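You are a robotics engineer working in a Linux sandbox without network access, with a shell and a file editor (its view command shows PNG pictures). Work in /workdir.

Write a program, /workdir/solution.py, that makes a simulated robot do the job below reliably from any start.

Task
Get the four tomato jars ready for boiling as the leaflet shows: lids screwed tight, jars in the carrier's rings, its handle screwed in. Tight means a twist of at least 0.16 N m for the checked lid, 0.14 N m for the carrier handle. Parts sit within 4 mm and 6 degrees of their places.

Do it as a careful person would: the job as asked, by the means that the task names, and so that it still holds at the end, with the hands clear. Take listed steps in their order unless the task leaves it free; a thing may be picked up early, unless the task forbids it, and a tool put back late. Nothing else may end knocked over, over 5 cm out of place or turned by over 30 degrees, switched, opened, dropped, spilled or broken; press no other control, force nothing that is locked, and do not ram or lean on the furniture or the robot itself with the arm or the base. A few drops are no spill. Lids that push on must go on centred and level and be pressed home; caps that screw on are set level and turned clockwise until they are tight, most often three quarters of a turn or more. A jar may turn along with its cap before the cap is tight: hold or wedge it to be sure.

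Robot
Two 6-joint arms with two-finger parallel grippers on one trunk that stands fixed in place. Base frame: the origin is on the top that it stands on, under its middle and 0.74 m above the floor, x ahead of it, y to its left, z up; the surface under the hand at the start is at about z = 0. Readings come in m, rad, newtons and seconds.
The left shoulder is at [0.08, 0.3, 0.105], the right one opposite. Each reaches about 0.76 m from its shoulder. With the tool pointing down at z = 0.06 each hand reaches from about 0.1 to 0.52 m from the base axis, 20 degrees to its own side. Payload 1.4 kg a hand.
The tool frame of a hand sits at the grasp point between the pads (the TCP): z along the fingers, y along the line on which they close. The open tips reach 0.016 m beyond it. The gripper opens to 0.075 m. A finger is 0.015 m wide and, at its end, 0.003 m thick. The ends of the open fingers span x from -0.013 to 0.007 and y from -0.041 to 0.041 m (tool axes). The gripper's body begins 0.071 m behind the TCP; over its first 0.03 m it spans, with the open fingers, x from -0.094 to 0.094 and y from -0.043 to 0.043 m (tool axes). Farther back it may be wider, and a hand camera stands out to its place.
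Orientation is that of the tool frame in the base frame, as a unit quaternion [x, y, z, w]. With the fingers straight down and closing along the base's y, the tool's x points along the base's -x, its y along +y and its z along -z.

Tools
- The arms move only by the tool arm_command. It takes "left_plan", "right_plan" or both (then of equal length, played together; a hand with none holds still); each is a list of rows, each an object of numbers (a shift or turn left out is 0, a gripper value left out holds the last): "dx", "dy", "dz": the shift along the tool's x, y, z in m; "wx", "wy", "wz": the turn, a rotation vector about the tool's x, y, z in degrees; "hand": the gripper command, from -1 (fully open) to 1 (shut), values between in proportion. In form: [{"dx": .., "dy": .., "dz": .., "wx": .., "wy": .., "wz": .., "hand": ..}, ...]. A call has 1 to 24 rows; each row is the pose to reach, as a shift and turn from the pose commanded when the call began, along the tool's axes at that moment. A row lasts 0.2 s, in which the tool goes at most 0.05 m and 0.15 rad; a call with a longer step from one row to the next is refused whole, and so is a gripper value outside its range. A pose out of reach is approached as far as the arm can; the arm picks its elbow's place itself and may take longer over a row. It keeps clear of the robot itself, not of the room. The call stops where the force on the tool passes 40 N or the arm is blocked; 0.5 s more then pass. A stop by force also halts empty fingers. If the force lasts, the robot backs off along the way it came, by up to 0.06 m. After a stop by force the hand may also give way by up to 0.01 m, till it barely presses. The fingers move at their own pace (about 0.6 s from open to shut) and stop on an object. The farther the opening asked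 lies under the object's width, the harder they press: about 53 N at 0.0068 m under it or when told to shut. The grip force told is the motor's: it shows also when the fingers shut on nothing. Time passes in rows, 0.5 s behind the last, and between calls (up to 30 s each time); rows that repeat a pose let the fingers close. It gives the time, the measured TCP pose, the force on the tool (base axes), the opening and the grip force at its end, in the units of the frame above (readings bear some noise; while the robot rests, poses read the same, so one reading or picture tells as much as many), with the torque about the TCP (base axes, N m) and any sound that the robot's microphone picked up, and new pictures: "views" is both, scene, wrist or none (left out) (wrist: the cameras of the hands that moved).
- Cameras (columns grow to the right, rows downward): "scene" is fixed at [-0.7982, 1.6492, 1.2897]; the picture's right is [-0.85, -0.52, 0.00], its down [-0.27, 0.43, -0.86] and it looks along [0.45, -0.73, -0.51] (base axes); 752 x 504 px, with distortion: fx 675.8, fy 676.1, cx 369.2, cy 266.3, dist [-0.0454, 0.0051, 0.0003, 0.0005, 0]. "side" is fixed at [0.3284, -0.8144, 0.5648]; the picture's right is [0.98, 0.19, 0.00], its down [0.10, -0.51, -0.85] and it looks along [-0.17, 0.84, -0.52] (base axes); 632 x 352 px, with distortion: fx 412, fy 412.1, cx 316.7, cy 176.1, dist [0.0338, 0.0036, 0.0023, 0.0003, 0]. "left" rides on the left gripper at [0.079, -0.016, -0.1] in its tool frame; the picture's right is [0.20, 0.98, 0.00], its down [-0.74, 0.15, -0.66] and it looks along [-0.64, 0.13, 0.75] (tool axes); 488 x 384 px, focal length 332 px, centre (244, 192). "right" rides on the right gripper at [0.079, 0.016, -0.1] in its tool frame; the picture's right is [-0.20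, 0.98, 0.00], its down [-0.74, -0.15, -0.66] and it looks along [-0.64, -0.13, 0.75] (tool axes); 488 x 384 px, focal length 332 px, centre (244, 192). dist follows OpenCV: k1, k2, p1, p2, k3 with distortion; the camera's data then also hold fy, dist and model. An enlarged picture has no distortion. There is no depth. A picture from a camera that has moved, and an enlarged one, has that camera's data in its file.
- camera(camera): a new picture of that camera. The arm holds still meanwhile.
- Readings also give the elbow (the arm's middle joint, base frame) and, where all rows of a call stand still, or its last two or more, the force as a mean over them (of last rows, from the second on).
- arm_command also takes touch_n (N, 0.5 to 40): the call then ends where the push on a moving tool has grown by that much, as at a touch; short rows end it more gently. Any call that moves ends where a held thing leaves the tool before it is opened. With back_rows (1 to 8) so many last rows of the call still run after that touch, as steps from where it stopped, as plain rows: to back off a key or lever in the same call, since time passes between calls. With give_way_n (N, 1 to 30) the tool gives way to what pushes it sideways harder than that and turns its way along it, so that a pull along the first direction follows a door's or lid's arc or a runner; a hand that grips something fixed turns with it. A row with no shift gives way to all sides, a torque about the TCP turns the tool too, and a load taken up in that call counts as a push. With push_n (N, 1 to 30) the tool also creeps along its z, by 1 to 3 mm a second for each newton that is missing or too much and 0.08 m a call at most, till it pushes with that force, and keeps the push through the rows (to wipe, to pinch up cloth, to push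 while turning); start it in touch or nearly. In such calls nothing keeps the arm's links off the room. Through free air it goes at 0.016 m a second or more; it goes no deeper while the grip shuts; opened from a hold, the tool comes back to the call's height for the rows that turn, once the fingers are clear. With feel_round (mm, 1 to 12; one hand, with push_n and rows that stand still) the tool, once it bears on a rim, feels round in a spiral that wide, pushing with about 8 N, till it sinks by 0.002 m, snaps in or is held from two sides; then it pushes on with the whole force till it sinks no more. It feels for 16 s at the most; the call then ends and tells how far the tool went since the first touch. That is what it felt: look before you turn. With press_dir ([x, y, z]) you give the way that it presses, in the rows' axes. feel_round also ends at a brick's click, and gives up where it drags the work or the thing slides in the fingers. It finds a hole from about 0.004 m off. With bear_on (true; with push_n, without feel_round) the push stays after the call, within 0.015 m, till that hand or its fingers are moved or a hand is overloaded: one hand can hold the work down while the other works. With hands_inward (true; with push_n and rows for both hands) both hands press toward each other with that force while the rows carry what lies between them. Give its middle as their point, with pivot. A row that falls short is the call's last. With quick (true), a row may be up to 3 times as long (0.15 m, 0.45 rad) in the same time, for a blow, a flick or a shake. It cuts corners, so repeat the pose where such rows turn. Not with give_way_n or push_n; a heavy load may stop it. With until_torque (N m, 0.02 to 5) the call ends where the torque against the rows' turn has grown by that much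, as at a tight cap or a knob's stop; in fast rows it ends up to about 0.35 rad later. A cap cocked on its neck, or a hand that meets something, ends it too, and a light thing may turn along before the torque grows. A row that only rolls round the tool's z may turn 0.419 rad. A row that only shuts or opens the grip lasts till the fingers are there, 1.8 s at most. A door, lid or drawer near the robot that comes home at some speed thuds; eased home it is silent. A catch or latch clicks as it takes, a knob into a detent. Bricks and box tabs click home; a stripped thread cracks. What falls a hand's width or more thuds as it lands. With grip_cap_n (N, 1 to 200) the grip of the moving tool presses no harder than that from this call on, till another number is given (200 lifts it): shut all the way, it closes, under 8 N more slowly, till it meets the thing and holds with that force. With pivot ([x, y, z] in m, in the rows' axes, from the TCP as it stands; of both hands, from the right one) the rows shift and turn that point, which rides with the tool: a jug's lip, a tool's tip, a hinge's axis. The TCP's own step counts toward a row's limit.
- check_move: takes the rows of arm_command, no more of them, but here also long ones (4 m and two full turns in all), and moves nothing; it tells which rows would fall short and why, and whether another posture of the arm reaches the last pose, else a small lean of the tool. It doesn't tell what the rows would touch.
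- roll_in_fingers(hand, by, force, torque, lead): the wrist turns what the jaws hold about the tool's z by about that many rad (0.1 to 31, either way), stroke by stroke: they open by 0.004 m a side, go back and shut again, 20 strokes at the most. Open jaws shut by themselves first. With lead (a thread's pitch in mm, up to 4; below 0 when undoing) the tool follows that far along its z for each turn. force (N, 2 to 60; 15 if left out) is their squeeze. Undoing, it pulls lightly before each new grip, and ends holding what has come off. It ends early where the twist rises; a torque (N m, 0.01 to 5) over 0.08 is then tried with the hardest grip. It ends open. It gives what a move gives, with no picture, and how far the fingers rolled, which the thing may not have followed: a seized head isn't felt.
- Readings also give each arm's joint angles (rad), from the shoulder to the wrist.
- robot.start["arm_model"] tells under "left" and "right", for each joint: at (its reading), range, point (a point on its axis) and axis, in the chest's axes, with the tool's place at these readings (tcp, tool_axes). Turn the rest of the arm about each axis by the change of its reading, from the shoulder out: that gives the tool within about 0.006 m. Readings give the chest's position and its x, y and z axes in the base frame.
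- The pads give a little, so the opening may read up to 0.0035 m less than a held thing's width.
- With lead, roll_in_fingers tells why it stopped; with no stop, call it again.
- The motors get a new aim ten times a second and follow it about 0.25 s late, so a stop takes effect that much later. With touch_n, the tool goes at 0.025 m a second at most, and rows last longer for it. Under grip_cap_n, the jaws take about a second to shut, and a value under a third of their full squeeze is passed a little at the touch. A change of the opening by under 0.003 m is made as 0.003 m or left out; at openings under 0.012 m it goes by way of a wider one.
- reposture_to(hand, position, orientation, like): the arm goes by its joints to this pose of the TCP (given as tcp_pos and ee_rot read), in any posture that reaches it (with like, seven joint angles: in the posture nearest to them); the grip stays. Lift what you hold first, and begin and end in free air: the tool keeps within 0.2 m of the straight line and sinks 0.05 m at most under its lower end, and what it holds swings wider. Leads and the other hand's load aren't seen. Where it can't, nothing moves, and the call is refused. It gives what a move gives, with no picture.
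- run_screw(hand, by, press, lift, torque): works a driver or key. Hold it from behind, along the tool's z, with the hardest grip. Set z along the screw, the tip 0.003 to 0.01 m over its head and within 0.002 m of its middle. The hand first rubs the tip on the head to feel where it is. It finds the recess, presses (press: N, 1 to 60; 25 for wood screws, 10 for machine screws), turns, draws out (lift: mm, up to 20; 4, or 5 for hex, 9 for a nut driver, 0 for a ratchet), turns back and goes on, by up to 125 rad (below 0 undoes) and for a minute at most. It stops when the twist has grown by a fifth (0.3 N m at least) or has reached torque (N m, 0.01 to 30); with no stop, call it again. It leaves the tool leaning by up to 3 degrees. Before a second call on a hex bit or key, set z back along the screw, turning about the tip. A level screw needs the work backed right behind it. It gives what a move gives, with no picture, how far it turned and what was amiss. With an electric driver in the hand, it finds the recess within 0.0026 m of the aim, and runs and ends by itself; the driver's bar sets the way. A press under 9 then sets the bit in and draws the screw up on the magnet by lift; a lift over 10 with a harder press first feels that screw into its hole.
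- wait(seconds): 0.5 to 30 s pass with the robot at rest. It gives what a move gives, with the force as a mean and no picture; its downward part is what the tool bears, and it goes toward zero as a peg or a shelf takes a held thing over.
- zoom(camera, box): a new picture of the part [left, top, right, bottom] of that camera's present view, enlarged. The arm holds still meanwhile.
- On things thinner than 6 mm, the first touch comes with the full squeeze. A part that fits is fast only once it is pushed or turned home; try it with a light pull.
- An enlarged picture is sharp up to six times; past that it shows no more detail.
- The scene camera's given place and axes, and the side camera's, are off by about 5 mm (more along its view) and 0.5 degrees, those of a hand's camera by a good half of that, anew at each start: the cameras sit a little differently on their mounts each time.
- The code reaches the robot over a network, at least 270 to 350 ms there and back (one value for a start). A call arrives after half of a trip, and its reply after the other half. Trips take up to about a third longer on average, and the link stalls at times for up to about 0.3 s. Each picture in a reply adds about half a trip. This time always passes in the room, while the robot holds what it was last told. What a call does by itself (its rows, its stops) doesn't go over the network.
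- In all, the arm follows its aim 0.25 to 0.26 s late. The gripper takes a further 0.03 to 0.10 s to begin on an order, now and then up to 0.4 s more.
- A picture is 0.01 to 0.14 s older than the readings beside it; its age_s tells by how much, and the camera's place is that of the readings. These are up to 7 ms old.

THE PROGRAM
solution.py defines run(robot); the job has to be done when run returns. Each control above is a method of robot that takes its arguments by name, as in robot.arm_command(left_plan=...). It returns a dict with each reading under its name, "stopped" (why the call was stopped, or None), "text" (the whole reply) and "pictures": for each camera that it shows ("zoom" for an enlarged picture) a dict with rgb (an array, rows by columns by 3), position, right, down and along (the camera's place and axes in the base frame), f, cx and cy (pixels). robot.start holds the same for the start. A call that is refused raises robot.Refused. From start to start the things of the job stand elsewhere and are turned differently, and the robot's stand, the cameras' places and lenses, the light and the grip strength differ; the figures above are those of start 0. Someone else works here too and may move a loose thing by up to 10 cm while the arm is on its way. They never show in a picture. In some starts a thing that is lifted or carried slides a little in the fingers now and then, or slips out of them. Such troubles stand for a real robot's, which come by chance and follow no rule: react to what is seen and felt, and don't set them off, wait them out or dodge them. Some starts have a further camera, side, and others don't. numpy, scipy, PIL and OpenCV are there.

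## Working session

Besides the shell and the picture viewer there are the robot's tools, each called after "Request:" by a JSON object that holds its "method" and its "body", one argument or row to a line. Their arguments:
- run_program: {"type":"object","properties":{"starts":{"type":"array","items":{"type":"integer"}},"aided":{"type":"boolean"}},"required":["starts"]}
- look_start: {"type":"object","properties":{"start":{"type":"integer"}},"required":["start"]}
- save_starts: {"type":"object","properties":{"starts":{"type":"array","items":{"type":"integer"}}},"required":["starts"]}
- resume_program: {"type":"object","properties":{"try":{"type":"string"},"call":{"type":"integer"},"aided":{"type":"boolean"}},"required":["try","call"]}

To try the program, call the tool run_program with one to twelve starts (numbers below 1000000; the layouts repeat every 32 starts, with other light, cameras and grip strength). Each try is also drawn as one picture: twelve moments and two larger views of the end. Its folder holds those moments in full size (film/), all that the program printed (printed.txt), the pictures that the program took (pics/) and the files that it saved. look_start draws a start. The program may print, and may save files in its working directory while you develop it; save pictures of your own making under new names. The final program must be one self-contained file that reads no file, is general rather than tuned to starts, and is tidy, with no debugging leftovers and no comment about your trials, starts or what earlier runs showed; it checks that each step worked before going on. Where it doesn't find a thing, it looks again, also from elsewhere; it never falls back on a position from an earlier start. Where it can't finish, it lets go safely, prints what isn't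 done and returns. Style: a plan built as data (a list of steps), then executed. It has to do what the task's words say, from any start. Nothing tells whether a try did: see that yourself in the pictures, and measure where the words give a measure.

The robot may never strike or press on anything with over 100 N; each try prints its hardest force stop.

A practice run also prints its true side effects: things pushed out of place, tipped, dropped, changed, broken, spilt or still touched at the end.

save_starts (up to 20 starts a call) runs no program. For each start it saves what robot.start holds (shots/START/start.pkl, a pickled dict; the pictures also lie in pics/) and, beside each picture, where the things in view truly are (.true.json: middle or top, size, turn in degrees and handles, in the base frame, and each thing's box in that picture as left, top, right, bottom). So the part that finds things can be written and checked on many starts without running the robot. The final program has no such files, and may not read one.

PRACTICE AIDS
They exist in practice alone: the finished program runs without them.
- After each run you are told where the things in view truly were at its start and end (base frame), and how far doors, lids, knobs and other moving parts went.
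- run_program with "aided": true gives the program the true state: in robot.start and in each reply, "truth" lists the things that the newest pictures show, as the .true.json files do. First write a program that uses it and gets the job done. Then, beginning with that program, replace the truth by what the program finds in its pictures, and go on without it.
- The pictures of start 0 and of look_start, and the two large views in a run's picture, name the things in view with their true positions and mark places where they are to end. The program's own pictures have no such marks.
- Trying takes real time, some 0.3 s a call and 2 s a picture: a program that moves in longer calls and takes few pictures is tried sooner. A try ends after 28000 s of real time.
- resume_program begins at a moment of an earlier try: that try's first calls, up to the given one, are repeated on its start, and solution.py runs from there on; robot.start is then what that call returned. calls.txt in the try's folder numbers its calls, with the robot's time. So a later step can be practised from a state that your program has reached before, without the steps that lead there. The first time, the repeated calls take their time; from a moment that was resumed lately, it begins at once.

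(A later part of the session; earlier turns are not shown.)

```bash
cd /workdir && wc -l src/*.py && cat src/a_geom.py src/b_space.py
```

```text
   189 src/a_geom.py
   145 src/b_space.py
   217 src/c_arm.py
   160 src/d_calib.py
   196 src/e_see.py
   224 src/f_find.py
   237 src/g_cell.py
   206 src/h_plan.py
   295 src/i_skill.py
   322 src/j_main.py
  2191 total
import contextlib
import copy
import itertools

import cv2
import numpy as np
from scipy import ndimage
from scipy.optimize import least_squares
from scipy.spatial import cKDTree
from scipy.spatial.transform import Rotation

# ---------------------------------------------------------------------------
# The parts (m)
# ---------------------------------------------------------------------------

JAR_R, JAR_H = 0.028, 0.082
LID_R, LID_H = 0.027, 0.012
HANDLE_L, KNOB_R, KNOB_L, SOCKET_R, SOCKET_L, ROD_R = 0.138, 0.0155, 0.028, 0.012, 0.018, 0.005
PLATE_R, PLATE_H, RING_R, RING_TOP = 0.092, 0.009, 0.033, 0.031
STUD_TOP, THREAD_TOP = 0.022, 0.015
BOARD_H, BOARD_HALF, PEG_AT = 0.010, np.array([0.13, 0.10]), 0.086
TRIVET_H, TRIVET_HALF = 0.022, 0.083
RINGS = 0.0403 * np.array([[1, 1, 0], [-1, 1, 0], [-1, -1, 0], [1, -1, 0]])
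RING_HOLES = np.array([[r * np.cos(a), r * np.sin(a), PLATE_H] for r, a in [(0, 0)] + [(0.017, k * np.pi / 3) for k in range(6)]])
HOLES = (RINGS[:, None] + RING_HOLES).reshape(-1, 3)

# ---------------------------------------------------------------------------
# Poses: 4 x 4 matrices, singly or in stacks
# ---------------------------------------------------------------------------

X, Y, Z = np.eye(3)
inv = np.linalg.inv
rad = np.radians
CIRCLE = np.array([[np.cos(a), np.sin(a), 0] for a in np.arange(48) * np.pi / 24])


def norm(v):
    return np.linalg.norm(v, axis=-1)


def unit(v):
    return v / np.maximum(norm(v), 1e-12)[..., None]


def angle(a, b):
    return np.arccos(np.clip((unit(a) * unit(b)).sum(-1), -1, 1))


def rot(axis, a):
    """Rotation matrices about the coordinate axis 0, 1 or 2."""
    a = np.asarray(a, float)
    i, j = (axis + 1) % 3, (axis + 2) % 3
    R = np.zeros(a.shape + (3, 3))
    R[..., axis, axis] = 1
    R[..., i, i] = R[..., j, j] = np.cos(a)
    R[..., j, i] = np.sin(a)
    R[..., i, j] = -R[..., j, i]
    return R


def pose(p=(0, 0, 0), R=np.eye(3)):
    p, R = np.asarray(p, float), np.asarray(R, float)
    T = np.zeros(np.broadcast_shapes(p.shape[:-1], R.shape[:-2]) + (4, 4))
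    T[..., :3, :3], T[..., :3, 3], T[..., 3, 3] = R, p, 1
    return T


def turn(axis, a):
    return pose(R=rot(axis, a))


def twist(x):
    """The pose with shift x[:3] and rotation vector x[3:]."""
    return pose(x[..., :3], Rotation.from_rotvec(x[..., 3:]).as_matrix())


def untwist(T):
    return np.concatenate([T[..., :3, 3], Rotation.from_matrix(T[..., :3, :3]).as_rotvec()], -1)


def apply(T, points):
    return points @ np.swapaxes(T[..., :3, :3], -1, -2) + (T[..., None, :3, 3] if T.ndim > 2 else T[:3, 3])


def frame(p, axis):
    """A pose at p with its z along the axis and its y level."""
    z = unit(np.asarray(axis, float))
    y = unit(np.cross(Z, z)) if abs(z[2]) < 0.999999 else Y
    return pose(p, np.column_stack([np.cross(y, z), y, z]))


def raised(T, by):
    return pose(by * Z) @ T


def backed(T, by):
    return T @ pose(-by * Z)


def between(A, B, step, step_turn=0.1):
    """Poses on the straight way from A (left out) to B."""
    d = untwist(inv(A) @ B)
    n = int(max(1, np.ceil(norm(d[:3]) / step - 1e-6), np.ceil(norm(d[3:]) / step_turn - 1e-6)))
    return A @ twist(np.arange(1, n + 1)[:, None] / n * d)


def grid(*axes):
    """All combinations of the given values, one array for each axis."""
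    return [a.ravel() for a in np.meshgrid(*axes, indexing="ij")]


# ---------------------------------------------------------------------------
# Arm kinematics
# ---------------------------------------------------------------------------

SIDE = {"left": 1.0, "right": -1.0}
OTHER = {"left": "right", "right": "left"}
Q_MIN = np.array([-2.583, -1.536, 0.035, -1.536, 0.035, -2.059])
Q_MAX = np.array([3.019, 2.059, 3.054, 1.536, 3.107, 2.059])
UPPER_ARM, FOREARM, WRIST = 0.264, np.array([-0.06, 0, 0.245]), 0.074
WRIST_TO_TCP = np.array([0.044, 0, 0.1662])
OPENING, TIP = 0.075, 0.016


def foot(hand):
    return np.array([0.06, SIDE[hand] * 0.3, 0.105])


def links(hand, q):
    """Places of shoulder, elbow, both wrist joints and TCP, and the six links' axes."""
    s, q = SIDE[hand], np.asarray(q, float)
    R = [rot(2, -s * q[..., 0])]
    for axis, a in [(1, q[..., 1]), (1, q[..., 2]), (1, q[..., 3]),
                    (0, s * (np.pi / 2 - q[..., 4])), (2, -s * q[..., 5])]:
        R.append(R[-1] @ rot(axis, a))
    P = [foot(hand) + R[0] @ (0.02 * X)]
    for k, arm in [(1, UPPER_ARM * Z), (2, FOREARM), (3, WRIST * Z), (5, WRIST_TO_TCP)]:
        P.append(P[-1] + R[k] @ arm)
    return P, R


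def forward(hand, q):
    P, R = links(hand, q)
    return pose(P[-1], R[-1])


def inverse(hand, T):
    """Joint angles for tool poses, and how far each stays from a limit (below 0: out of reach)."""
    s, R = SIDE[hand], T[..., :3, :3]
    w = T[..., :3, 3] - R @ WRIST_TO_TCP - foot(hand)
    swing, out = np.arctan2(w[..., 1], w[..., 0]), norm(w[..., :2])
    R = rot(2, -swing) @ R
    pitch = np.arctan2(R[..., 0, 2], R[..., 2, 2])
    yaw = -np.arcsin(np.clip(R[..., 1, 2], -1, 1))
    R = rot(0, -yaw) @ rot(1, -pitch) @ R
    roll = np.arctan2(R[..., 1, 0], R[..., 0, 0])
    r, h = out - 0.02 - WRIST * np.sin(pitch), w[..., 2] - WRIST * np.cos(pitch)
    a, b = UPPER_ARM, norm(FOREARM)
    bend = np.arccos(np.clip((r * r + h * h - a * a - b * b) / (2 * a * b), -1, 1))
    shoulder = np.arctan2(r, h) - np.arctan2(b * np.sin(bend), a + b * np.cos(bend))
    elbow = bend - np.arctan2(FOREARM[0], FOREARM[2])
    wrist = (pitch - shoulder - elbow + np.pi) % (2 * np.pi) - np.pi
    q = np.stack([-s * swing, shoulder, elbow, wrist, np.pi / 2 - s * yaw, -s * roll], -1)
    slack = np.minimum(q - Q_MIN, Q_MAX - q).min(-1)
    return q, np.minimum.reduce([slack, bend - 0.25, 4 * (out - 0.06), 1.3 - np.abs(yaw)])


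def jacobian(hand, q):
    """How the tool shifts and turns with each joint, and the TCP."""
    P, R = links(hand, q)
    s = SIDE[hand]
    axes = np.stack([-s * R[0][..., 2], R[1][..., 1], R[2][..., 1], R[3][..., 1], -s * R[4][..., 0], -s * R[5][..., 2]], -2)
    levers = P[4][..., None, :] - np.stack([P[0] - 0.02 * R[0][..., 0], P[0], P[1], P[2], P[3], P[3]], -2)
    return np.swapaxes(np.concatenate([np.cross(axes, levers), axes], -1), -1, -2), P[4]


def gravity_torque(hand, q, load=0.0):
    """Rough torques (N m) that the arm's weight and a load (kg) put on the joints."""
    P, R = links(hand, q)
    s = SIDE[hand]
    masses = [(1, 1.0, (P[0] + P[1]) / 2), (2, 0.9, (P[1] + P[2]) / 2), (3, 0.45, (P[2] + P[3]) / 2),
              (5, 0.7, P[3] + R[5] @ [0.005, 0, 0.07]), (5, load, P[4])]
    joints = [(1, P[0], R[1][..., 1]), (2, P[1], R[2][..., 1]), (3, P[2], R[3][..., 1]),
              (4, P[3], -s * R[4][..., 0]), (5, P[3], -s * R[5][..., 2])]
    torque = np.zeros(np.shape(q))
    for j, at, axis in joints:
        moment = sum(m * (c - at) for k, m, c in masses if k >= j)
        torque[..., j] = 9.81 * (moment[..., 0] * axis[..., 1] - moment[..., 1] * axis[..., 0])
    return torque
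from a_geom import *  # DEV
# ---------------------------------------------------------------------------
# Free space: the robot as spheres, the things round it as distance functions
# ---------------------------------------------------------------------------

FINGER = np.array([(x, z, r) for z, r, xs in [
    (0.014, 0.002, (0.005, -0.003, -0.011)),
    (0.002, 0.003, (0.004, -0.009, -0.022)),
    (-0.012, 0.0045, (0.003, -0.016, -0.035)),
    (-0.028, 0.0065, (0.001, -0.015, -0.032, -0.050)),
    (-0.045, 0.009, (-0.001, -0.022, -0.045, -0.066)),
    (-0.060, 0.012, (-0.003, -0.024, -0.045, -0.066, -0.085))] for x in xs])
PALM = np.array([(x, y, -0.081, 0.017) for x in (-0.08, -0.056, -0.032, -0.008) for y in (-0.032, 0, 0.032)]
                + [(-0.044, 0, z, 0.032) for z in (-0.11, -0.14, -0.17)]
                + [(-0.083, 0, -0.1, 0.019), (0.087, -0.017, -0.109, 0.019), (0.06, -0.013, -0.114, 0.008),
                   (0.035, -0.01, -0.117, 0.008), (0.01, -0.007, -0.12, 0.008)])
NOTHING = np.zeros((0, 4))


def hand_spheres(hand, width):
    """Rows of x, y, z and radius in the tool frame; the fingers come first."""
    x, z, r = FINGER.T
    fingers = [np.column_stack([x, s * (width / 2 + r), z, r]) for s in (1, -1)]
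    return np.vstack(fingers + [PALM * [1, SIDE[hand], 1, 1]])


def arm_spheres(hand, q):
    """Centres and radii for wrist, forearm and upper arm."""
    P, R = links(hand, q)
    parts = [(P[3] + R[3] @ [-0.055, 0, 0], 0.044), (P[2] + R[3] @ [0, 0.015, 0], 0.042),
             (P[2] + R[3] @ [0, -0.015, 0], 0.042), (P[1] + R[2] @ [-0.03, 0, 0.02], 0.05)]
    parts += [(P[1] + R[2] @ [-0.06, 0, z], 0.036) for z in (0.06, 0.11, 0.16, 0.2)]
    parts += [(P[0] + R[1] @ (z * Z), 0.04) for z in (0.06, 0.11, 0.16, 0.21)] + [(P[1], 0.05)]
    return np.stack([c for c, _ in parts], -2), np.array([r for _, r in parts])


def cylinder(T, radius, low, high):
    """Distance to a cylinder along the z of T, from low to high."""
    def distance(points):
        p = (points - T[:3, 3]) @ T[:3, :3]
        a = np.hypot(p[..., 0], p[..., 1]) - radius
        b = np.abs(p[..., 2] - (low + high) / 2) - (high - low) / 2
        return np.hypot(np.maximum(a, 0), np.maximum(b, 0)) + np.minimum(np.maximum(a, b), 0)
    return distance


def box(T, low, high):
    low, high = np.array(low), np.array(high)

    def distance(points):
        d = np.abs((points - T[:3, 3]) @ T[:3, :3] - (low + high) / 2) - (high - low) / 2
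        return norm(np.maximum(d, 0)) + np.minimum(d.max(-1), 0)
    return distance


def balls(spheres):
    """Distance to spheres (rows of x, y, z, radius), up to 0.09 m."""
    sizes = np.ceil(spheres[:, 3] / 0.017)
    trees = [(cKDTree(spheres[sizes == size, :3]), np.r_[spheres[sizes == size, 3], 0]) for size in np.unique(sizes)]

    def distance(points):
        nearest = [(tree.query(points, distance_upper_bound=0.13), radii) for tree, radii in trees]
        return np.minimum(np.minimum.reduce([gap - radii[k] for (gap, k), radii in nearest]), 0.09)
    return distance


def level(height):
    return lambda points: points[..., 2] - height


MAST = [cylinder(pose(), 0.065, 0, 0.1), cylinder(frame(0.06 * Z, [-0.28, 0, 1]), 0.055, 0, 1.0)]


class Space:
    """Where one arm may be, with a given opening and load, among given shapes."""

    def __init__(self, arm, shapes, width=OPENING, load=NOTHING):
        self.arm, self.hand, self.shapes = arm, arm.hand, shapes
        hand = hand_spheres(arm.hand, width)
        hand[2 * len(FINGER):, 3] += 0.004
        self.tool = np.vstack([hand, load])

    def clearance(self, q):
        """The least distance to the shapes and to the arm's own foot and upper arm."""
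        q = np.atleast_2d(q)
        if len(q) > 1500:
            return np.concatenate([self.clearance(part) for part in np.array_split(q, len(q) // 1000 + 1)])
        P, R = links(self.hand, q)
        arm, arm_radii = arm_spheres(self.hand, q)
        centres = np.concatenate([apply(pose(P[4], R[5]), self.tool[:, :3]), arm], 1)
        radii = np.r_[self.tool[:, 3], arm_radii + 0.004]
        least = np.minimum.reduce([(shape(centres) - radii).min(-1) for shape in self.shapes])
        n = len(self.tool) + 3
        p = (centres[:, :n] - P[0][:, None]) @ R[0]
        base = cylinder(pose([-0.02, 0, -0.105]), 0.037, 0, 0.07)(p)
        shoulder = cylinder(turn(0, np.pi / 2), 0.036, -0.042, 0.042)(p)
        upper = cylinder(pose(), 0.034, 0, UPPER_ARM)((centres[:, :n] - P[0][:, None]) @ R[1])
        return np.minimum(least, (np.minimum.reduce([base, shoulder, upper]) - radii[:n]).min(-1) - 0.003)

    def rate(self, T, slack=0.03):
        """Joint angles and clearance for a stack of tool poses; -1 where out of reach."""
        q, spare = self.arm.reach(T)
        clear = np.full(len(T), -1.0)
        if (spare > slack).any():
            clear[spare > slack] = self.clearance(q[spare > slack])
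        return q, clear

    def route(self, start, goal, margin, rng):
        """Corners of a way in joint space that keeps the margin, less only close to its ends."""
        ends = np.array([start, goal])
        tight = np.minimum(self.clearance(ends) - 0.003, margin)
        slack = min(self.arm.reach(forward(self.hand, ends))[1].min(), 0.02) - 0.01
        reach = np.array([0.4, 0.4, 0.35, 0.25, 0.2, 0.1])

        def free(a, b):
            q = a + (b - a) * np.linspace(0, 1, int(np.abs(b - a) @ reach / 0.015) + 2)[:, None]
            need = np.minimum(margin, (tight + 0.1 * np.abs(q[:, None] - ends) @ reach).min(1))
            if (self.clearance(q[::-4]) < need[::-4]).any():
                return False
            again, spare = self.arm.reach(forward(self.hand, q))
            return np.abs(again - q).max() < 1e-3 and spare.min() > slack and (self.clearance(q) >= need).all()

        def shortened(way):
            corners = [way[0]]
            while len(way) > 1:
                way = way[next(k for k in range(len(way) - 1, 0, -1) if k == 1 or free(way[0], way[k])):]
                corners.append(way[0])
            return corners

        if free(start, goal):
            return [start, goal]
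        # Two trees of ways grow from the ends, by steps that tend upward and into open space, until they meet.
        trees = [[start]], [[goal]]
        for k in range(600):
            tree, other = trees[k % 2], trees[1 - k % 2]
            way = tree[int(len(tree) * rng.uniform() ** 0.7)]
            steps = rng.normal([0, -0.8, 0, 0.2, 0, 0], 1, (8, 6)) * rng.choice([0.04, 0.1, 0.25])
            options = np.clip(way[-1] + steps, Q_MIN + 0.05, Q_MAX - 0.04)
            q = options[np.minimum(self.clearance(options), margin + 0.01).argmax()]
            if free(way[-1], q):
                tree.append(way + [q])
                for far in (other[0], min(other, key=lambda far: np.abs(far[-1] - q) @ reach)):
                    if free(q, far[-1]):
                        return shortened((way + [q] + far[::-1])[::-1 if k % 2 else 1])
        return None
```

```bash
cd /workdir && cat src/c_arm.py src/d_calib.py
```

```text
from b_space import *  # DEV
# ---------------------------------------------------------------------------
# An arm with its camera. Poses are true ones; the arm's errors are taken out here.
# ---------------------------------------------------------------------------

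# Joint offsets (6), joint give for each N m (6), camera mount (6), shift and turn of the work space (6).
ERROR_MEAN = np.r_[np.zeros(6), rad([0, 0.06, 0.13, 0.45, 1.0, 0.8]), np.zeros(12)]
ERROR_SPREAD = np.r_[rad([0.5, 0.5, 0.5, 4, 2, 2.5]), rad([1e-3, 0.04, 0.07, 0.2, 0.3, 0.3]),
                     0.003, 0.003, 0.003, rad([0.3, 0.3, 0.3]), 0.02, 0.007, 0.004, rad([0.4, 1.0, 0.4])]
HOME = np.array([0, 0.433, 1.27, 1.44, 1.566, 0])
FELL_SHORT = "out of reach"


class Trouble(Exception):
    """A step did not work out."""


def camera_pose(picture):
    axes = np.column_stack([picture["right"], picture["down"], picture["along"]])
    return pose(picture["position"], Rotation.from_matrix(axes).as_matrix())


class View:
    """A picture from a hand's camera."""

    def __init__(self, arm, picture):
        self.arm, self.load, self.width = arm, arm.load, arm.width
        self.rgb, self.f = picture["rgb"], picture["f"]
        self.centre = np.array([picture["cx"], picture["cy"]]) - 0.5
        self.free = self.open_area().astype(np.uint8) * 255
        self.q = inverse(arm.hand, camera_pose(picture) @ inv(arm.given_mount))[0]
        self.refresh()

    def refresh(self):
        self.tool = self.arm.true_pose(self.q, self.load)
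        self.T = self.tool @ self.arm.mount

    def project(self, points, T=None):
        T = self.T if T is None else T
        p = (points - T[:3, 3]) @ T[:3, :3]
        return p[..., :2] / np.maximum(p[..., 2:], 1e-3) * self.f + self.centre

    def rays(self, pixels):
        p = (np.asarray(pixels, float) - self.centre) / self.f
        return unit(np.concatenate([p, np.ones(p.shape[:-1] + (1,))], -1) @ self.T[:3, :3].T)

    def on_level(self, pixels, height):
        rays = self.rays(pixels)
        return self.T[:3, 3] + rays * (height - self.T[2, 3]) / np.minimum(rays[..., 2:], -1e-3)

    def open_area(self):
        """The pixels that the hand itself leaves free."""
        hidden = np.zeros(self.rgb.shape[:2], np.uint8)
        n = len(FINGER)
        for part in np.split(hand_spheres(self.arm.hand, self.width)[:2 * n + 12], [n, 2 * n]):
            hull = np.vstack([part[:, :3] + (part[:, 3:] + 0.001) * d for d in np.r_[np.eye(3), -np.eye(3)]])
            hull = hull[apply(inv(self.arm.mount), hull)[:, 2] > 0.01]
            pixels = self.project(hull, self.arm.mount).astype(np.int32)
            cv2.fillConvexPoly(hidden, cv2.convexHull(pixels), 1)
        return hidden == 0

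    def hide(self, spheres):
        """Mark the pixels that these spheres (rows of x, y, z, radius) cover."""
        for *centre, radius in spheres:
            way = np.array(centre) - self.T[:3, 3]
            if angle(way, self.T[:3, 2]) + np.arcsin(min(radius / norm(way), 1)) < 1.45:
                rim = apply(frame(centre, way), radius * CIRCLE[::4] / np.sqrt(1 - (radius / norm(way)) ** 2))
                cv2.fillConvexPoly(self.free, self.project(rim).astype(np.int32), 0)


class Arm:
    def __init__(self, robot, hand):
        self.robot, self.hand = robot, hand
        self.errors = ERROR_MEAN.copy()
        self.held, self.white = None, np.ones(3)
        self.take_readings(robot.start)
        self.aim = self.read
        self.trim = np.zeros(6)
        self.lens = robot.start["pictures"][hand]
        self.given_mount = inv(self.read) @ camera_pose(self.lens)

    def take_readings(self, reply):
        def get(name):
            return np.array(reply[f"{self.hand}_{name}"])
        self.read = pose(get("tcp_pos"), Rotation.from_quat(get("ee_rot")).as_matrix())
        self.force, self.torque = get("force"), get("torque")
        self.width, self.grip_force = float(get("width")), float(get("grip_force"))

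    def joint_error(self, q, load, errors):
        J, tcp = jacobian(self.hand, q)
        drift = np.concatenate([errors[18:21] + np.cross(errors[21:], tcp - [0.4, 0.3 * SIDE[self.hand], 0.13]),
                                np.broadcast_to(errors[21:], tcp.shape)], -1)
        Jt = np.swapaxes(J, -1, -2)
        dq = (Jt @ np.linalg.solve(J @ Jt + 1e-5 * np.eye(6), drift[..., None]))[..., 0]
        dq = dq * 0.15 / np.maximum(np.abs(dq).max(-1, keepdims=True), 0.15)
        return errors[:6] + errors[6:12] * gravity_torque(self.hand, q, load) + dq

    def true_pose(self, q, load, errors=None):
        return forward(self.hand, q + self.joint_error(q, load, self.errors if errors is None else errors))

    @property
    def load(self):
        return self.held.thing.kind.weight if self.held else 0.0

    @property
    def mount(self):
        return self.given_mount @ twist(self.errors[12:18])

    @property
    def T(self):
        return self.true_pose(inverse(self.hand, self.read)[0], self.load)

    @property
    def q(self):
        return inverse(self.hand, self.T)[0]

    def read_joints(self, q, rounds=5):
        """What the joints read when they truly are at q."""
        read = q
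        for _ in range(rounds):
            read = q - self.joint_error(read, self.load, self.errors)
        return read

    def reach(self, T):
        """True joint angles for tool poses, and how far they and their readings stay from a limit."""
        q, slack = inverse(self.hand, T)
        near = slack > 0
        if near.any():
            read = self.read_joints(q[near], 2)
            slack[near] = np.minimum(slack[near], np.minimum(read - Q_MIN, Q_MAX - read).min(-1))
        return q, slack

    def send(self, aims, grip=None, **options):
        """Play rows to the given motor aims; returns why they were stopped, or None."""
        for first in range(0, len(aims), 24):
            part = aims[first:first + 24]
            steps = untwist(inv(self.aim) @ part) * np.r_[np.ones(3), np.full(3, np.degrees(1))]
            rows = [dict(zip(("dx", "dy", "dz", "wx", "wy", "wz"), map(float, step))) for step in steps]
            if grip is not None:
                rows[0]["hand"] = float(np.clip(grip, -1, 1))
            try:
                self.reply = self.robot.arm_command(**{self.hand + "_plan": rows}, **options)
            except self.robot.Refused as refusal:
                raise Trouble(f"a move was refused: {refusal}")
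            self.take_readings(self.reply)
            stopped = self.reply["stopped"] or (FELL_SHORT if FELL_SHORT in self.reply["text"] else None)
            self.aim = part[-1]
            if stopped or "push_n" in options:
                self.aim, self.trim = self.read, np.zeros(6)
            if self.held and self.width < self.held.grip.width - 0.006:
                name, self.held = self.held.thing.kind.name, None
                raise Trouble(f"the {name} slipped out of the fingers")
            if stopped:
                return stopped
        return None

    def play(self, poses, **options):
        """Go through true poses, one a row."""
        aims = forward(self.hand, np.clip(self.read_joints(inverse(self.hand, poses)[0]) + self.trim, Q_MIN, Q_MAX))
        return self.send(np.concatenate([between(self.aim, aims[0], 0.048, 0.145), aims[1:]]), **options)

    def glide(self, T, step=0.02, **options):
        return self.play(between(self.T, T, step), **options)

    def follow(self, way, step=0.04, grip=None):
        """Go along the corners of a way in joint space, starting and ending gently; tells whether it got there."""
        q = np.vstack([np.linspace(a, b, 40) for a, b in zip(way, way[1:])])
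        moves = untwist(inv(forward(self.hand, q[:-1])) @ forward(self.hand, q[1:]))
        rows = np.maximum.reduce([norm(moves[:, :3]) / step, norm(moves[:, 3:]) / 0.135,
                                  np.abs(np.diff(q, axis=0)).max(1) / 0.2])
        along = np.r_[0, np.cumsum(rows)]
        marks = np.r_[np.linspace(0.5, along[-1] - 0.4, int(np.ceil(along[-1])) + 1) if along[-1] > 1 else [], along[-1]]
        poses = forward(self.hand, np.column_stack([np.interp(marks, along, column) for column in q.T]))
        self.trim = np.zeros(6)
        stopped = self.play(poses, grip=grip)
        if stopped and stopped != FELL_SHORT:
            raise Trouble(f"the {self.hand} arm was stopped on its way: {stopped}")
        self.aim = self.aim @ twist(0.4 * untwist(inv(self.aim) @ self.read))
        return np.abs(self.q - way[-1]).max() < 0.15

    def settle(self, T, within=0.0008, tries=3):
        """Make up for sag and friction until the readings say that the tool is at T."""
        for _ in range(tries):
            off = untwist(inv(self.T) @ T)
            if norm(off[:3]) < within and norm(off[3:]) < 12 * within:
                return
            now = inverse(self.hand, self.read)[0]
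            self.trim = np.clip(inverse(self.hand, self.aim)[0] - now, -0.1, 0.1)
            if self.play(T[None]) not in (None, FELL_SHORT):
                raise Trouble(f"the {self.hand} arm met something")

    def feel_toward(self, T, touch=9, step=0.005):
        """Go slowly to T; tells whether something was met. Friction stops the arm too, so a short push tries each stop."""
        while self.glide(T, step, touch_n=touch):
            left = norm((self.T - T)[:3, 3])
            self.play(between(self.T, T, 0.003)[:3])
            if norm((self.T - T)[:3, 3]) < 0.004:
                return False
            if norm((self.T - T)[:3, 3]) > left - 0.003:
                return True
        return False

    def set_grip(self, width, **options):
        self.send(self.aim[None], grip=1 - 2 * width / OPENING, **options)

    def look(self, at=None, radius=0.0):
        """A picture; enlarged round a point if one is given."""
        if at is not None:
            p = apply(inv(self.T @ self.mount), at)
            full = self.lens
            size = np.array(full["rgb"].shape[1::-1])
            half = size / 2 * max(2 * radius * full["f"] / p[2] / size[1], 1 / 5)
            if p[2] > 0 and half[0] < 0.45 * size[0]:
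                mid = np.clip(p[:2] / p[2] * full["f"] + [full["cx"], full["cy"]], half, size - half)
                corners = [int(v) for v in np.r_[mid - half, mid + half]]
                return View(self, self.robot.zoom(camera=self.hand, box=corners)["pictures"]["zoom"])
        return View(self, self.robot.camera(camera=self.hand)["pictures"][self.hand])
from c_arm import *  # DEV
# ---------------------------------------------------------------------------
# The carrier's drain holes: they place the carrier and calibrate the arms
# ---------------------------------------------------------------------------


def sample(image, pixels, border=0):
    """The picture's values at a 2-d array of pixel positions."""
    pixels = np.clip(pixels, -9, 9999).astype(np.float32)
    return cv2.remap(image, pixels[..., 0], pixels[..., 1], cv2.INTER_LINEAR, borderValue=(border,) * 4)


def chart(centre, half, cell, height):
    """The points of a level square, as rows (y) of columns (x)."""
    x, y = np.meshgrid(np.arange(-half, half, cell) + centre[0], np.arange(-half, half, cell) + centre[1])
    return np.stack([x, y, np.full_like(x, height)], -1)


def peaks(score, size, least):
    """Rows and columns of the local maxima, the strongest first."""
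    top = (score >= cv2.dilate(score, np.ones((size, size), np.uint8))) & (score > least)
    rows, columns = np.nonzero(top)
    order = np.argsort(-score[rows, columns])
    return rows[order], columns[order]


def dark_spots(view, centre, half):
    """Pixels of hole-sized dark spots on a grey ground."""
    cell = 0.0006
    points = chart(centre, half, cell, PLATE_H)
    pixels = view.project(points)
    flat = sample(view.rgb.astype(np.float32), pixels)
    seen = cv2.erode(sample(view.free, pixels), np.ones((11, 11))) > 250
    light = np.log(flat.mean(-1) + 10)
    soft = cv2.GaussianBlur(light, (0, 0), 1.3)
    around = [np.roll(soft, (round(8.5 * np.sin(a)), round(8.5 * np.cos(a))), (0, 1)) for a in np.arange(12) * np.pi / 6]
    contrast = np.min(around, 0) - cv2.GaussianBlur(light, (0, 0), 2.2)
    ground = cv2.GaussianBlur(flat, (0, 0), 6)
    grey = (ground[..., 0] - ground[..., 2]) < 0.33 * ground[..., 0]
    spots = []
    for row, column in list(zip(*peaks(contrast * (seen & grey), 11, 0.1)))[:80]:
        near = np.s_[row - 8:row + 9, column - 8:column + 9]
        if soft[near].shape == (17, 17):
            depth = np.clip((soft[row, column] + contrast[row, column] - soft[near]) / contrast[row, column] - 0.25, 0, 0.5)
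            depth *= norm(np.moveaxis(np.mgrid[-8:9, -8:9], 0, -1)) < 8.3
            if depth.sum() > 15:
                spots.append((points[near] * depth[..., None]).sum((0, 1)) / depth.sum())
    return view.project(np.reshape(spots, (-1, 3)))


class Sighting:
    """The camera's pose in the carrier's frame, as the holes in one picture give it."""

    def __init__(self, view, camera, weight, holes):
        self.view, self.camera, self.weight, self.holes = view, camera, weight, holes

    def carrier(self, like=None):
        """The carrier's pose; of its two alike turns the one nearer to a given pose."""
        if like is not None and (self.view.T @ inv(self.camera))[:3, 0] @ like[:3, 0] < 0:
            self.camera = turn(2, np.pi) @ self.camera
        return self.view.T @ inv(self.camera)


def laid_flat(T, height=0.0):
    return pose([T[0, 3], T[1, 3], height], rot(2, np.arctan2(T[1, 0], T[0, 0])))


def sight_carrier(view, near, half=0.14, least=13):
    spots = dark_spots(view, near, half)
    if len(spots) < least:
        return None
    flat = view.on_level(spots, PLATE_H)
    flat_tree, pixel_tree = cKDTree(flat), cKDTree(spots)
    guesses = []
    for yaw in rad(np.arange(0, 180, 4)):
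        model = HOLES @ rot(2, yaw).T
        middles = (flat[:, None] - model[::7]).reshape(-1, 3)
        votes = np.exp(-(flat_tree.query(middles[:, None] + model, distance_upper_bound=0.012)[0] / 0.005) ** 2).sum(1)
        guesses += [(votes[k], pose(middles[k], rot(2, yaw))) for k in np.argsort(-votes)[:3]]
    scale = view.f / norm(view.T[:3, 3] - flat.mean(0))
    best = None
    for _, guess in sorted(guesses, key=lambda g: -g[0])[:10]:
        camera, shift = inv(guess) @ view.T, np.zeros(6)
        for tolerance in (0.007, 0.004, 0.002, 0.001):
            gap, match = pixel_tree.query(view.project(HOLES, camera @ twist(shift)))
            used = gap < max(tolerance * scale, 1.0)
            if used.sum() < 0.6 * least:
                break

            def misfit(x):
                pixels = view.project(HOLES[used], camera @ twist(x)) - spots[match[used]]
                return np.r_[pixels.ravel() / np.hypot(0.25, 0.00012 * scale), x / 0.1]
            fit = least_squares(misfit, shift, method="lm")
            shift = fit.x
        else:
            rings = len(set(np.nonzero(used)[0] // 7))
            score = used.sum() - 0.1 * fit.cost
            if used.sum() >= least and rings >= 3 and (best is None or score > best[0]):
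                best = score, camera @ twist(shift), fit.jac, used
    if best is None:
        return None
    _, camera, jacobian, used = best
    doubt = inv(jacobian.T @ jacobian) + np.diag(np.r_[np.full(3, 0.0004), np.full(3, rad(0.1))] ** 2)
    sighting = Sighting(view, camera, np.linalg.cholesky(inv(doubt)).T, used)
    return sighting if angle(sighting.carrier()[:3, 2], Z) < rad(12) else None


def track_carrier(view, carrier, rings):
    """The carrier's likeliest pose after a shift; how many holes of these empty rings show there, and how many fail to."""
    spots = view.on_level(dark_spots(view, carrier[:3, 3], 0.2), PLATE_H)
    tree, holes = cKDTree(np.r_[spots, [Z]]), (rings[:, None] + RING_HOLES).reshape(-1, 3)

    def best(options, blur):
        points = apply(options, holes)
        hit = np.exp(-(tree.query(points, distance_upper_bound=0.01)[0] / blur) ** 2)
        hits, misses = hit.sum(1), ((1 - hit) * (sample(view.free, view.project(points)) > 250)).sum(1)
        change = untwist(inv(carrier) @ options)
        k = np.argmax(hits - 0.5 * misses - 12 * norm(change[:, :3]) - 1.2 * np.abs(change[:, 5]))
        return options[k], hits[k], misses[k]
    turned = pose(R=carrier[:3, :3]) @ turn(2, rad(np.arange(-24, 25, 4)))
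    options = pose(spots * [1, 1, 0])[:, None, None] @ turned[:, None] @ pose(-rings)
    found = best(np.r_[[carrier], options.reshape(-1, 4, 4)], 0.005)
    for step in (0.001, 0.0003):
        x, y, arc = grid(*[step * np.arange(-5, 6)] * 3)
        found = best(found[0] @ pose(np.column_stack([x, y, 0 * x]), rot(2, arc / 0.06)), 2 * step + 0.0013)
    return found


def calibrate(arms, sightings, carrier):
    """Fit the arms' errors and the carrier's pose to the sightings; those that don't agree are left out."""
    n = len(ERROR_MEAN)
    for sighting in sightings:
        sighting.carrier(carrier)
    sightings = sorted(sightings, key=lambda s: arms.index(s.view.arm))

    def misfit(x):
        C = carrier @ twist(np.r_[x[0], x[1], 0, 0, 0, x[2]])
        parts, priors = [], [x[3:]]
        for arm, z in zip(arms, x[3:].reshape(-1, n)):
            errors = ERROR_MEAN + ERROR_SPREAD * z
            group = [s for s in sightings if s.view.arm is arm]
            tools = arm.true_pose(np.array([HOME] + [s.view.q for s in group]), 0.0, errors)
            priors.append((tools[0] - forward(arm.hand, HOME))[:3, 3] / 0.002)
            if group:
                off = untwist(inv(C @ np.array([s.camera for s in group])) @ tools[1:] @ arm.given_mount @ twist(errors[12:18]))
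                off = np.einsum("nij,nj->ni", np.array([s.weight for s in group]), off)
                parts.append((off / (1 + (norm(off)[:, None] / 6) ** 2) ** 0.25).ravel())
        return np.concatenate(parts + priors)
    x = np.r_[np.zeros(3), *[(arm.errors - ERROR_MEAN) / ERROR_SPREAD for arm in arms]]
    while sightings:
        x = least_squares(misfit, x, method="lm", ftol=1e-4).x
        worst = norm(misfit(x)[:6 * len(sightings)].reshape(-1, 6))
        if worst.max() < 6:
            break
        del sightings[worst.argmax()]
    for arm, z in zip(arms, x[3:].reshape(-1, n)):
        arm.errors = ERROR_MEAN + ERROR_SPREAD * z
    for sighting in sightings:
        sighting.view.refresh()
    return carrier @ twist(np.r_[x[0], x[1], 0, 0, 0, x[2]]), sightings
```

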